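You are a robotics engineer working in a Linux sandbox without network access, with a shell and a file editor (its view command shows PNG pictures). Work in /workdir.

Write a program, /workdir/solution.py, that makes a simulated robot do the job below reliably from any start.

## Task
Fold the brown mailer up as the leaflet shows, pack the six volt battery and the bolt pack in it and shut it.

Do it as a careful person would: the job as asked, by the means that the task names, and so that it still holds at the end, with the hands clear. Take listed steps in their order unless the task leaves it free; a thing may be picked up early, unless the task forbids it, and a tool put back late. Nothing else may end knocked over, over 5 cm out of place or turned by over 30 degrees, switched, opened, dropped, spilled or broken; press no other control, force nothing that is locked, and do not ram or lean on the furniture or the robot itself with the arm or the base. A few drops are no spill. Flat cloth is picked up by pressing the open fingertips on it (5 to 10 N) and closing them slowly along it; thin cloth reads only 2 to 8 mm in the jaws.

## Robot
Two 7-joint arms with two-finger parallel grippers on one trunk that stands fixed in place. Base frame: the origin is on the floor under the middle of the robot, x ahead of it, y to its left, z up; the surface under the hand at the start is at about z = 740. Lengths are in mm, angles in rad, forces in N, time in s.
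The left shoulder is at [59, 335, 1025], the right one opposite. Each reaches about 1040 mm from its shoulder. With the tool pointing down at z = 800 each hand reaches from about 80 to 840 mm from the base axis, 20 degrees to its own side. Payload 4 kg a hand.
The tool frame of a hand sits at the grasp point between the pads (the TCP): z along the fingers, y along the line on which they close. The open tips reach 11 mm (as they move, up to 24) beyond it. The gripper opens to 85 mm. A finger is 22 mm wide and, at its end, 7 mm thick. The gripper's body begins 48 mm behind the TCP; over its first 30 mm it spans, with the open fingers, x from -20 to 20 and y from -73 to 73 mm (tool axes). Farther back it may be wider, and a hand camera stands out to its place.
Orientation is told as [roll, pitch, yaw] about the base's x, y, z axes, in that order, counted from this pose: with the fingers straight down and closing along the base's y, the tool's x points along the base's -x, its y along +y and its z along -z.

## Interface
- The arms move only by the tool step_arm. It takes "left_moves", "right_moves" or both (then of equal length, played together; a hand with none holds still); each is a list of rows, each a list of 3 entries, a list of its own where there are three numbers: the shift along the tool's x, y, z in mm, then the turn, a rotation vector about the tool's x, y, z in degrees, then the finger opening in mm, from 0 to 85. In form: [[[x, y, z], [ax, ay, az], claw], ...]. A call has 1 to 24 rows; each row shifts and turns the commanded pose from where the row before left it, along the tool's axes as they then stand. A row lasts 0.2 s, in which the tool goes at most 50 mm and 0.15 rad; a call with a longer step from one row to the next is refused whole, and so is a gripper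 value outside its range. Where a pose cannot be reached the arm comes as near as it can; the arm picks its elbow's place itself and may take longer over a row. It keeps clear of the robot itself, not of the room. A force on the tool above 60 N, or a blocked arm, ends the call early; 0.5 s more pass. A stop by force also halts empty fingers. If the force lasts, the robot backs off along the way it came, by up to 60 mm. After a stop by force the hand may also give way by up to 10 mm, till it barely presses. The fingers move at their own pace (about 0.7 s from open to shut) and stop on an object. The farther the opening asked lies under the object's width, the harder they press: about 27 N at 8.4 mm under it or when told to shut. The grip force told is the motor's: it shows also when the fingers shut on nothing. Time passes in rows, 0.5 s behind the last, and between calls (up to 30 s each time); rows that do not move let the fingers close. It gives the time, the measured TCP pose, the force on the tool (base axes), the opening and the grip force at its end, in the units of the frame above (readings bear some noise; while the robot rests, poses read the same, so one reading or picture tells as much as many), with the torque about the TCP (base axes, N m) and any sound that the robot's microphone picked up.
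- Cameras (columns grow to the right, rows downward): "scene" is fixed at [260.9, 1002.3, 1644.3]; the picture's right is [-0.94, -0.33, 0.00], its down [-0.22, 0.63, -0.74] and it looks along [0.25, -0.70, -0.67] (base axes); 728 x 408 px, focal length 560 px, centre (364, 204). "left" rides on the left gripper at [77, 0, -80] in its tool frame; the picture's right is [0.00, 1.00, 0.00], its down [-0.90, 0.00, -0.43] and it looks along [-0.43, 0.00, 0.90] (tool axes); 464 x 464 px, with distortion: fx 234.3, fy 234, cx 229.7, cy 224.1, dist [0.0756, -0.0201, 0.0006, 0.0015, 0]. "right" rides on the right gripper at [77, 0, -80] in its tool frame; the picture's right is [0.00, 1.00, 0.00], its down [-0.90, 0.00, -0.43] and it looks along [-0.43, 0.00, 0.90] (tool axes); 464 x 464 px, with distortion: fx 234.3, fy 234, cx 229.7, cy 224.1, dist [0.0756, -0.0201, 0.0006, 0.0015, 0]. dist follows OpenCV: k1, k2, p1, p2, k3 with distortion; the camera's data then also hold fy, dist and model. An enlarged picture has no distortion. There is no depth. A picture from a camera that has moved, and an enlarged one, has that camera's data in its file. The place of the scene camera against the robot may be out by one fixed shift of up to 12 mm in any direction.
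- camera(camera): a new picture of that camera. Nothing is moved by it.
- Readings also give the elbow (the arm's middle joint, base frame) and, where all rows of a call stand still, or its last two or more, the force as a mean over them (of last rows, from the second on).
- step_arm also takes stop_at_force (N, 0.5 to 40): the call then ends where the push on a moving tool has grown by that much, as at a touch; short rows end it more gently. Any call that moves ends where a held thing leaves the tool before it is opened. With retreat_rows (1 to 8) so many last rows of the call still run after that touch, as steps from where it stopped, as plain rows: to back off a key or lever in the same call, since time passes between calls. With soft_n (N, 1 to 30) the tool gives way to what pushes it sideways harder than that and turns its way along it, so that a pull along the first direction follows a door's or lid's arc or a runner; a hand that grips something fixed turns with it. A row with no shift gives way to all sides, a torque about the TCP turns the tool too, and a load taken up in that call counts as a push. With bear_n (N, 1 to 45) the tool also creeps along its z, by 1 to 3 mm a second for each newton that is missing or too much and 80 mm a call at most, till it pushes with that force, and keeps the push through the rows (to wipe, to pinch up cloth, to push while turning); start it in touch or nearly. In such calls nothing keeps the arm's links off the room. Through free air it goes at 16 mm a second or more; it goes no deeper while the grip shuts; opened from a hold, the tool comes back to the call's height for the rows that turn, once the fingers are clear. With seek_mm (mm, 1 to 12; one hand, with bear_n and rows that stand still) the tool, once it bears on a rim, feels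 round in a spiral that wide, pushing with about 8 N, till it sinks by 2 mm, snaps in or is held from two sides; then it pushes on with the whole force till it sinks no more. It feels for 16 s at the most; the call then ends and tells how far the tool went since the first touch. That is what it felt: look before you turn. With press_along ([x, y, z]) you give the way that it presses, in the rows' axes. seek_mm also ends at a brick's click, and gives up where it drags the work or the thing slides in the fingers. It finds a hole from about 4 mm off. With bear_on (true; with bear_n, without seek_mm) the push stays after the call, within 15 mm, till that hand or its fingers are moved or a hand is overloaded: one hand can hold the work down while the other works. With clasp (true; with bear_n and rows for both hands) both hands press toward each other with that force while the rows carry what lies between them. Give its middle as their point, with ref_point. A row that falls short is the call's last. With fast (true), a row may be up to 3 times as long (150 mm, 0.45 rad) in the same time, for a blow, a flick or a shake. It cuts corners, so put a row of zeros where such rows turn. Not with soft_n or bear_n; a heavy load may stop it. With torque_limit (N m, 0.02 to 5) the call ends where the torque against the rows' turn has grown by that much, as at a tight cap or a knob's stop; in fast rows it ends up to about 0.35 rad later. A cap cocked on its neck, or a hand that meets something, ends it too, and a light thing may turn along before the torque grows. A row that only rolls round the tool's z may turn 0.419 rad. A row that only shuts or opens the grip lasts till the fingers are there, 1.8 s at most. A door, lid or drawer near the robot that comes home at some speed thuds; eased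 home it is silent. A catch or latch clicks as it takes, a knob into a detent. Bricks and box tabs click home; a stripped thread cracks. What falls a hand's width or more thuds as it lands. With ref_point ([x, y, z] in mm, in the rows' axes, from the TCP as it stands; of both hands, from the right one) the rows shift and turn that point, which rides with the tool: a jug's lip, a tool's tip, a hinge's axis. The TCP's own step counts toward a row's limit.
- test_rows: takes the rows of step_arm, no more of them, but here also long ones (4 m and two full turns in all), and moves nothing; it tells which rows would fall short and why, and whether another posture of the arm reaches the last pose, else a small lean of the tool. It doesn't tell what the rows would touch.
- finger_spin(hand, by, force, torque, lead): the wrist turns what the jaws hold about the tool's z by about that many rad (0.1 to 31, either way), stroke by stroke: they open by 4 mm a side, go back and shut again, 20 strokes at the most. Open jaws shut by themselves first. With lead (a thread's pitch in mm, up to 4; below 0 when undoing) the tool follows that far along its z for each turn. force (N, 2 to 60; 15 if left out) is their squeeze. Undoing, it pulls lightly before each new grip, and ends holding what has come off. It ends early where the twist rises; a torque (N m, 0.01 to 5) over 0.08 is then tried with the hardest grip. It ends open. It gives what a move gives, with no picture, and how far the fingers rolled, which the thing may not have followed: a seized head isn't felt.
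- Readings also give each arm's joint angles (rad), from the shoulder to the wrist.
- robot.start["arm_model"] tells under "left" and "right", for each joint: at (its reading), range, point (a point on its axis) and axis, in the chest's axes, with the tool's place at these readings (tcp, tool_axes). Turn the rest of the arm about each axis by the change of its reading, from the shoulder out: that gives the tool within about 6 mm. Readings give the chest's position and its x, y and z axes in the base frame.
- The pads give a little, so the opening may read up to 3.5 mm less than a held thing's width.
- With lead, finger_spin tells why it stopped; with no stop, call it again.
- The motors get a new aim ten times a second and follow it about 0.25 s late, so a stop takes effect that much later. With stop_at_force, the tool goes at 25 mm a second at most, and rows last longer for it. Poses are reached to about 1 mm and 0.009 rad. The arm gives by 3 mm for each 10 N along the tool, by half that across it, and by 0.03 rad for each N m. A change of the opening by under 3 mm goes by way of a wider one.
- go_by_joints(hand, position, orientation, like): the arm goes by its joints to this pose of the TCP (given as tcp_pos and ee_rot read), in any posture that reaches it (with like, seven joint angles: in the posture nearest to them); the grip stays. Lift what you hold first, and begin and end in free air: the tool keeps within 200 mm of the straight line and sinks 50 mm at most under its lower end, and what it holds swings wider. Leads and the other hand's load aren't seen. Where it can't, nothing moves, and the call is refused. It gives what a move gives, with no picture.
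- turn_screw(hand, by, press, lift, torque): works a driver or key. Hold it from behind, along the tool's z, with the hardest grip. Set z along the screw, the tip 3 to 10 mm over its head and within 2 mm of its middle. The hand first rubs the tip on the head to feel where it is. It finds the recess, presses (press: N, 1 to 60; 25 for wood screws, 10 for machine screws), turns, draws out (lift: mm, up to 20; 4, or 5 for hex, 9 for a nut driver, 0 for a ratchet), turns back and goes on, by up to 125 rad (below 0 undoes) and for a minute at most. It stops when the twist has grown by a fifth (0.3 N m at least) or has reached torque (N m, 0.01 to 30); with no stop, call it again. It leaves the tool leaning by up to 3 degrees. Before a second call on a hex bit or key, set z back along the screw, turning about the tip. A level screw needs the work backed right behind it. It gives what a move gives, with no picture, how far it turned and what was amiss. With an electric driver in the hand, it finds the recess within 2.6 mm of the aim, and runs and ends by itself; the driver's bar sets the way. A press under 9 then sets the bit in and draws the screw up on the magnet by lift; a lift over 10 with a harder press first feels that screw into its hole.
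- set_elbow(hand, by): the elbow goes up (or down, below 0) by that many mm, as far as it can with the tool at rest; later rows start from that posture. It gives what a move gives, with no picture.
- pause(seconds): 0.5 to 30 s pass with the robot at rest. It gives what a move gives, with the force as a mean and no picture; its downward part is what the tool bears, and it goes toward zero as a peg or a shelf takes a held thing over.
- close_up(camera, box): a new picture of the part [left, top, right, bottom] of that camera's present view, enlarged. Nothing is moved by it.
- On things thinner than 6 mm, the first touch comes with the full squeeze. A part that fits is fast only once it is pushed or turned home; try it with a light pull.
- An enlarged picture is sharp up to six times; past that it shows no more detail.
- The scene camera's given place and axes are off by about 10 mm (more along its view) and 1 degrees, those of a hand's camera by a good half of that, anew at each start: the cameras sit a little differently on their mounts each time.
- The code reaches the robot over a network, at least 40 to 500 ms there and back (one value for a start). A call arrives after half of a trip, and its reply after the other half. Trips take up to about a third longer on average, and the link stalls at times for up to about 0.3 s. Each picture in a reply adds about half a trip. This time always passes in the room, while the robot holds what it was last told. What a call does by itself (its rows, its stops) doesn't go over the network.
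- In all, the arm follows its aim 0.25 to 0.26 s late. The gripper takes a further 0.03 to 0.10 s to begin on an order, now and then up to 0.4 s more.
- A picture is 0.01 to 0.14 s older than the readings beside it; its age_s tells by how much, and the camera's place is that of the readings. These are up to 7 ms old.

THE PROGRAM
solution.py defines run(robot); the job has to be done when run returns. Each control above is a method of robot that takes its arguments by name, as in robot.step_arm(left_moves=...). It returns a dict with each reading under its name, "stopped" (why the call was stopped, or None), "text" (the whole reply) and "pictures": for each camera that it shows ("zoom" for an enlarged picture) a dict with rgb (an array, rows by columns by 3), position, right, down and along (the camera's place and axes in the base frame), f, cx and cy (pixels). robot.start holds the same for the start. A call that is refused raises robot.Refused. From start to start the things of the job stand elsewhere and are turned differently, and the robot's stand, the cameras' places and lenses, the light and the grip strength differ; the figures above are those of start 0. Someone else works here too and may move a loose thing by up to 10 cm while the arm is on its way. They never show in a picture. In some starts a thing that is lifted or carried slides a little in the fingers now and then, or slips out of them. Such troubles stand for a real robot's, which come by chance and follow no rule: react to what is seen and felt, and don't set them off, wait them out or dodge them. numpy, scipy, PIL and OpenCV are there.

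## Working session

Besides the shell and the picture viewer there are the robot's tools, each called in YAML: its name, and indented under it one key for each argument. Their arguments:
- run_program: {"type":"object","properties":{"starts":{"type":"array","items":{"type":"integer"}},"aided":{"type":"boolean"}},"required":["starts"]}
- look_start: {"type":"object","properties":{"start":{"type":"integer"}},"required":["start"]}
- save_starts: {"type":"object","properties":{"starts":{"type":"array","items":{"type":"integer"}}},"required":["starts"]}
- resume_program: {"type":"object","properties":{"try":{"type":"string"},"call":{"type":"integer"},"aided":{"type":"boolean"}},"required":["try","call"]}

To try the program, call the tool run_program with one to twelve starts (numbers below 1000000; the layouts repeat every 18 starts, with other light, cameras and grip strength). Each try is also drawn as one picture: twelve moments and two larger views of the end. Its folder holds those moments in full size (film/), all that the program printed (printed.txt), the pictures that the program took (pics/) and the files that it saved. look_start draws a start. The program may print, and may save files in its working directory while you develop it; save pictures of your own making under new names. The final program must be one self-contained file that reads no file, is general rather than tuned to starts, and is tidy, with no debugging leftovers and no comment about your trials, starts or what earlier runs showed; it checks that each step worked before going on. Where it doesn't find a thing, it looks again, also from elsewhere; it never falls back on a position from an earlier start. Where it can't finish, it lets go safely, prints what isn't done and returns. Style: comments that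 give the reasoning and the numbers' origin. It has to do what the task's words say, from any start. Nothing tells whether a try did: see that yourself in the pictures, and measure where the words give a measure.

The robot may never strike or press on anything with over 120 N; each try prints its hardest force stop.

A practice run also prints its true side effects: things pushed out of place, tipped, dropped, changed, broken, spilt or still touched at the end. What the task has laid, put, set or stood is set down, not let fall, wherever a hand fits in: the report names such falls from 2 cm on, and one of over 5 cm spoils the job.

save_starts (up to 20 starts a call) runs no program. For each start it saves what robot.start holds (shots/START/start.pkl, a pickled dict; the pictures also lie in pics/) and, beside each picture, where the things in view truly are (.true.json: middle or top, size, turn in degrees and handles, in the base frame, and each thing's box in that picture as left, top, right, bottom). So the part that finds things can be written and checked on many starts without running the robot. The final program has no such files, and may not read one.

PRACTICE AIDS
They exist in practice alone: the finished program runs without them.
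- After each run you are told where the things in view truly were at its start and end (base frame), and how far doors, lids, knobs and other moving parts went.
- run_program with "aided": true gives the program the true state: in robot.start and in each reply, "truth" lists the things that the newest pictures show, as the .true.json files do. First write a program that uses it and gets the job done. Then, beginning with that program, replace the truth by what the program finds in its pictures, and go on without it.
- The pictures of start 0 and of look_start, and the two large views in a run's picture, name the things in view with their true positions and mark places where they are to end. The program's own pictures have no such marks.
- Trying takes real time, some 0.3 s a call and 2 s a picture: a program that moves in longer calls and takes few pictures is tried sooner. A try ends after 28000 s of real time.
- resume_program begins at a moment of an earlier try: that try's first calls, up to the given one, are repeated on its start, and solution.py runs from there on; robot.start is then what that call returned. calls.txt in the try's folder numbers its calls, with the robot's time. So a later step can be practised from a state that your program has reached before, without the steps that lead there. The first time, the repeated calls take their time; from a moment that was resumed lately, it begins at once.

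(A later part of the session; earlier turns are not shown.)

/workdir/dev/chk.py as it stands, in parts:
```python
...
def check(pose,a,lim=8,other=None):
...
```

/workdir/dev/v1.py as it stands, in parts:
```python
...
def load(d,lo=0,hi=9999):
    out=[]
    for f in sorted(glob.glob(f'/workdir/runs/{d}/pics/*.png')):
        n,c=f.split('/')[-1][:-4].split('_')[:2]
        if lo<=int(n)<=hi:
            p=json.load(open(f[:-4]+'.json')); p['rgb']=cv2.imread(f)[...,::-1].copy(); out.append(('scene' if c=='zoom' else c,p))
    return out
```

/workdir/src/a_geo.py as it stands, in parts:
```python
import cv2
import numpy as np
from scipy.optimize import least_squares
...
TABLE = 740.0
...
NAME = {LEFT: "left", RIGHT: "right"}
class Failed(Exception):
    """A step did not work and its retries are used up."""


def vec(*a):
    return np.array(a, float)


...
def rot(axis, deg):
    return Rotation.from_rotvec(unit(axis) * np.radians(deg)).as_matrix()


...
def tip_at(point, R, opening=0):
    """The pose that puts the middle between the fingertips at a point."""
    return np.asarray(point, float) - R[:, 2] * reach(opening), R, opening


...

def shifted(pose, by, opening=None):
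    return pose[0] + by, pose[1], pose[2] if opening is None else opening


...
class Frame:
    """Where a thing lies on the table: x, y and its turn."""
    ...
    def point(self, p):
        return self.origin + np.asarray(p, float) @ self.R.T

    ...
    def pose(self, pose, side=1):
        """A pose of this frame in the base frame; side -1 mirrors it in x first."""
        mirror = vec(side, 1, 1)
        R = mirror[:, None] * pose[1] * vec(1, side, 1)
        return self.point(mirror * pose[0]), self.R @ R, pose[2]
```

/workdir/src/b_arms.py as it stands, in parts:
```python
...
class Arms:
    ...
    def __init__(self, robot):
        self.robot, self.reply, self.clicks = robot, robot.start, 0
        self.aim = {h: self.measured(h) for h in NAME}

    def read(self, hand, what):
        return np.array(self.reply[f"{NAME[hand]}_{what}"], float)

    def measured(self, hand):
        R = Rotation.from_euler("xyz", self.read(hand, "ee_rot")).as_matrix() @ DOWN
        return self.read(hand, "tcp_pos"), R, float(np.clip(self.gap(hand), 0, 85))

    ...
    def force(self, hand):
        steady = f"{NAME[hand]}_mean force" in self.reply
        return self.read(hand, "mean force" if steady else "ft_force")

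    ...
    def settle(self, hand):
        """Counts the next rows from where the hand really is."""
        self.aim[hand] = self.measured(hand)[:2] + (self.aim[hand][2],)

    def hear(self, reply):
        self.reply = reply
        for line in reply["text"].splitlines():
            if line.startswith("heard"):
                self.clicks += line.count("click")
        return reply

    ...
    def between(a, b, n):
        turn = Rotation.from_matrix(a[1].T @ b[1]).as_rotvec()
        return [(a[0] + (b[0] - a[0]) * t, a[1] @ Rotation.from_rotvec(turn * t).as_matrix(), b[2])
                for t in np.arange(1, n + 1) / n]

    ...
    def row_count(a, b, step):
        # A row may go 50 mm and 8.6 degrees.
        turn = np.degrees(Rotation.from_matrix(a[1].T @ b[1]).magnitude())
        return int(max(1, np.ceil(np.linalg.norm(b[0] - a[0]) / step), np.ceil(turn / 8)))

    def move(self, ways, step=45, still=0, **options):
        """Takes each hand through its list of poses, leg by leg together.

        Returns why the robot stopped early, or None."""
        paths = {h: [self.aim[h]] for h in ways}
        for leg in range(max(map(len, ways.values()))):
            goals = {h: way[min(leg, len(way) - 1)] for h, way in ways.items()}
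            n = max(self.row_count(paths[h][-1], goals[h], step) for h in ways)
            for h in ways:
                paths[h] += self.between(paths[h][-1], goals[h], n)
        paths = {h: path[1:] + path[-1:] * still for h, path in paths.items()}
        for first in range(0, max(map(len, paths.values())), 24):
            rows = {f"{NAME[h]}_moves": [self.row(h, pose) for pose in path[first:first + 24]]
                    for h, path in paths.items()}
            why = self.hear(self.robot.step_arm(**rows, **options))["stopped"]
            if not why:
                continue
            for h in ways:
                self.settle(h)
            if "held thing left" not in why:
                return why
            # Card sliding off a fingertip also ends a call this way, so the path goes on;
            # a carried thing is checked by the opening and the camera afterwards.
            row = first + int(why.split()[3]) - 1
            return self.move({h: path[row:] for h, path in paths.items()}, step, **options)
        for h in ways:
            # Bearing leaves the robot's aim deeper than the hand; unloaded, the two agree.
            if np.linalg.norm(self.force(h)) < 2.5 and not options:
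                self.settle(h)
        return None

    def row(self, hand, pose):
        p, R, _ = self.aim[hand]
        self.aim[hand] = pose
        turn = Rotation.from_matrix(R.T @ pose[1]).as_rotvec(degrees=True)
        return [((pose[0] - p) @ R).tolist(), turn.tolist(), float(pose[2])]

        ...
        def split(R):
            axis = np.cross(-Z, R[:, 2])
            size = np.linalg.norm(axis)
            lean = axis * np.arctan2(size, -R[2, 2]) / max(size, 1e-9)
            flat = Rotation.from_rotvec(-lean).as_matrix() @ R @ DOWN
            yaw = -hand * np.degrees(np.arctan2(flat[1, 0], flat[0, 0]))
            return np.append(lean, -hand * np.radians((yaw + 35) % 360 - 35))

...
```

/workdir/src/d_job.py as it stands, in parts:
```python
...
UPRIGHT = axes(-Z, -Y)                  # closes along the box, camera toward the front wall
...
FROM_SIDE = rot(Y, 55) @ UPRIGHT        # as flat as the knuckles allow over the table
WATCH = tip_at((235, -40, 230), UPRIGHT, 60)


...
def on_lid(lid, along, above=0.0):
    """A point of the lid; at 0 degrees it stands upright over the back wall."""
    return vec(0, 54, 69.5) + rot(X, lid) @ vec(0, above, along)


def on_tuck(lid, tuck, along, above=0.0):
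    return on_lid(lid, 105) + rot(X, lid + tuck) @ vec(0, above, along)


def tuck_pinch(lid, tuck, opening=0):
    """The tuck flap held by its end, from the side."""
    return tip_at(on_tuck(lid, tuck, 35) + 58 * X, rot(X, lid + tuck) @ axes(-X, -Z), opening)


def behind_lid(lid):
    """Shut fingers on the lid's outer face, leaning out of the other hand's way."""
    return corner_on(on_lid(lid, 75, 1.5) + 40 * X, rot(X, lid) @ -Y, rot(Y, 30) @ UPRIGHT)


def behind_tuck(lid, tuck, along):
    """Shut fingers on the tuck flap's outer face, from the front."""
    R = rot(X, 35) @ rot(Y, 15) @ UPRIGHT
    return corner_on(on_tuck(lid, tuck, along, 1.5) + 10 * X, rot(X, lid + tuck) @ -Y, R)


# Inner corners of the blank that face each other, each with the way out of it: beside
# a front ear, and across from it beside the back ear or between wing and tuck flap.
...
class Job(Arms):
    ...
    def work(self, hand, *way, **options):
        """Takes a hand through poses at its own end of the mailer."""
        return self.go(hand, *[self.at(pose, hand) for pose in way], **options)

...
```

```bash
cd /workdir; cp -r src src_v1; python3 - <<'E'
s=open('src/a_geo.py').read()
s=s.replace("import cv2\n","from itertools import product\n\nimport cv2\n",1)
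s=s.replace('"""A step did not work and its retries are used up."""','"""A step did not work."""')
s=s.replace('''def shifted(pose''','''def touching(point, normal, R):
    """As corner_on, but with the tip's leading corner itself on the point."""
    return tip_at(point - R[:, :2] @ (vec(11, 7.5) * np.sign(normal @ R[:, :2])), R)


def shifted(pose''',1)
open('src/a_geo.py','w').write(s)

s=open('src/b_arms.py').read()
a=s.index('    def move(self'); b=s.index('    def row(self')
s=s[:a]+'''    def move(self, ways, step=45, still=0, **options):
        """Takes each hand through its list of poses, leg by leg together.

        Returns whether a touch ended it, where stop_at_force asks for that."""
        paths = {h: [self.aim[h]] for h in ways}
        for leg in range(max(map(len, ways.values()))):
            goals = {h: way[min(leg, len(way) - 1)] for h, way in ways.items()}
            n = max(self.row_count(paths[h][-1], goals[h], step) for h in ways)
            for h in ways:
                paths[h] += self.between(paths[h][-1], goals[h], n)
        paths = {h: path[1:] + path[-1:] * still for h, path in paths.items()}
        for first in range(0, max(map(len, paths.values())), 24):
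            rows = {f"{NAME[h]}_moves": [self.row(h, pose) for pose in path[first:first + 24]]
                    for h, path in paths.items()}
            why = self.hear(self.robot.step_arm(**rows, **options))["stopped"]
            # The arm gives by 3 mm for 10 N, so more than 16 is not for a load.
            short = "bear_n" not in options and any(self.row_count(self.aim[h], self.measured(h), 16) > 1 for h in ways)
            if not why and not short:
                continue
            for h in ways:
                self.settle(h)
            if why and "held thing left" in why and not self.carrying:
                # Card sliding off a fingertip also ends a call this way, so the path goes on.
                row = first + int(why.split()[3]) - 1
                return self.move({h: path[row:] for h, path in paths.items()}, step, **options)
            if why and "stop_at_force" in options:
                return True
            raise Failed(why or "a pose was out of reach")
        for h in ways:
            # Bearing leaves the robot's aim deeper than the hand; unloaded, the two agree.
            if np.linalg.norm(self.force(h)) < 2.5 and not options:
                self.settle(h)
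        return False

'''+s[b:]
s=s.replace("        self.robot, self.reply, self.clicks = robot, robot.start, 0\n","        self.robot, self.reply, self.clicks = robot, robot.start, 0\n        self.carrying = None                # the hand that has an item, if any\n")
open('src/b_arms.py','w').write(s)

s=open('src/d_job.py').read()
a=s.index('def behind_lid'); b=s.index('# Inner corners of the blank')
s=s[:a]+'''def behind_lid(lid):
    """Shut fingers on the lid's outer face, leaning out of the other hand's way."""
    return touching(on_lid(lid, 82, 1.5) + 42 * X, rot(X, min(lid, 85)) @ -Y, rot(Y, 30) @ UPRIGHT)


def behind_tuck(lid, tuck, along):
    """Shut fingers on the tuck flap's outer face; so steep that one corner bears all the way."""
    return touching(on_tuck(lid, tuck, along, 1.5) + 18 * X, vec(0, 1, -1), FROM_FRONT)


'''+s[b:]
s=s.replace("WATCH = tip_at((235, -40, 230), UPRIGHT, 60)\n","""FROM_FRONT = rot(X, 14) @ rot(Y, 22) @ UPRIGHT
# Places to look from: ahead of the mailer's middle, out to the side, up, and the lean toward it.
VIEWPOINTS = [(-40, 260, 240, 18), (-110, 190, 300, 10), (20, 320, 200, 35)]
LOW_VIEWPOINT = (0, 235, 100, 55)
""")
open('src/d_job.py','w').write(s)
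E
cat > tmp/c.py <<'E'
import sys; sys.path.insert(0,'/workdir/dev')
import chk
exec(''.join(open(f'/workdir/src/{n}.py').read() for n in('a_geo','b_arms','c_vision','d_job')))
np.set_printoptions(precision=1,suppress=True)
I=Frame(0,0,0)
def loc(p,s=1):
    q=I.pose(p,s); return q[0]-TABLE*Z,q[1],q[2]
base=dict(F=90,B=90,lfe=90,rfe=90,lbe=90,rbe=90,low=90,row=90,lwt=90,rwt=90,liw=90,riw=90,llw=92,rlw=92)
#---
for lid,t,r in((50,55,50),(50,75,48),(50,95,46),(50,113,44),(56,113,42),(61,112,37),(66,110,30)):
    a=dict(base,lid=lid,tuck=t); L=loc(behind_lid(lid),-1); R=loc(behind_tuck(lid,t,r))
    print(lid,t,R[0]+24*R[1][:,2],on_tuck(lid,t,61),'| R',chk.check(R,a,8,L),'| L',chk.check(L,a,8))
print(chk.check(loc(behind_lid(50),-1),dict(base,lid=50,tuck=96),8,loc(tuck_pinch(50,96))))
print(chk.check(loc(touching(vec(18,-55,60),vec(0,1,-1),FROM_FRONT)),dict(base,lid=90,tuck=90),8,loc(behind_lid(90),-1)))
print(chk.check(loc(tuck_pinch(51,65,36)),dict(base,lid=51,tuck=65),8))
print(chk.check(loc(tuck_pinch(0,0,36)),dict(base,lid=0,tuck=0),8))
E
python3 tmp/c.py
```

```text
50 55 [ 11.1 -86.5 125.6] [  0.  -85.4 121.2] | R pad+/tuck=2.8 pad-/tuck=0.0 other=56 | L pad+/lid=0.0 pad-/lid=2.9
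50 75 [ 11.1 -78.  110.8] [  0.  -76.4 102. ] | R pad+/tuck=2.6 pad-/tuck=0.0 other=53 | L pad+/lid=0.0 pad-/lid=2.9
50 95 [ 11.1 -65.4 100.3] [  0.  -61.4  87. ] | R pad+/tuck=2.1 pad-/tuck=0.0 other=54 | L pad+/lid=0.0 pad-/lid=2.9
50 113 [ 11.1 -52.1  95.5] [  0.  -44.3  78.7] | R pad+/tuck=1.4 pad-/tuck=0.0 other=48 | L pad+/lid=0.0 pad-/lid=2.9
56 113 [ 11.1 -53.9  87.4] [  0.  -44.7  68.3] | R pad+/tuck=1.2 pad-/tuck=0.0 link-/tuck=7.2 other=46 | L pad+/lid=0.0 pad-/lid=3.1
61 112 [ 11.1 -55.2  84. ] [  0.  -45.3  59.9] | R link-/lid=5.6 pad+/tuck=1.0 pad-/tuck=0.0 link-/tuck=4.7 other=44 | L pad+/lid=0.0 pad-/lid=3.3
66 110 [ 11.1 -56.9  82.5] [  0.  -46.2  51.4] | R link-/lid=6.7 pad+/tuck=0.9 pad-/tuck=0.0 link-/tuck=6.7 other=42 | L pad+/lid=0.0 pad-/lid=3.4
pad+/lid=0.0 pad-/lid=2.9 other=93
pad+/F=0.2 pad-/F=0.0 pad+/lid=5.8 pad-/lid=5.8 pad+/tuck=3.2 pad-/tuck=2.5 other=40
pad+/rlw=5.0
```

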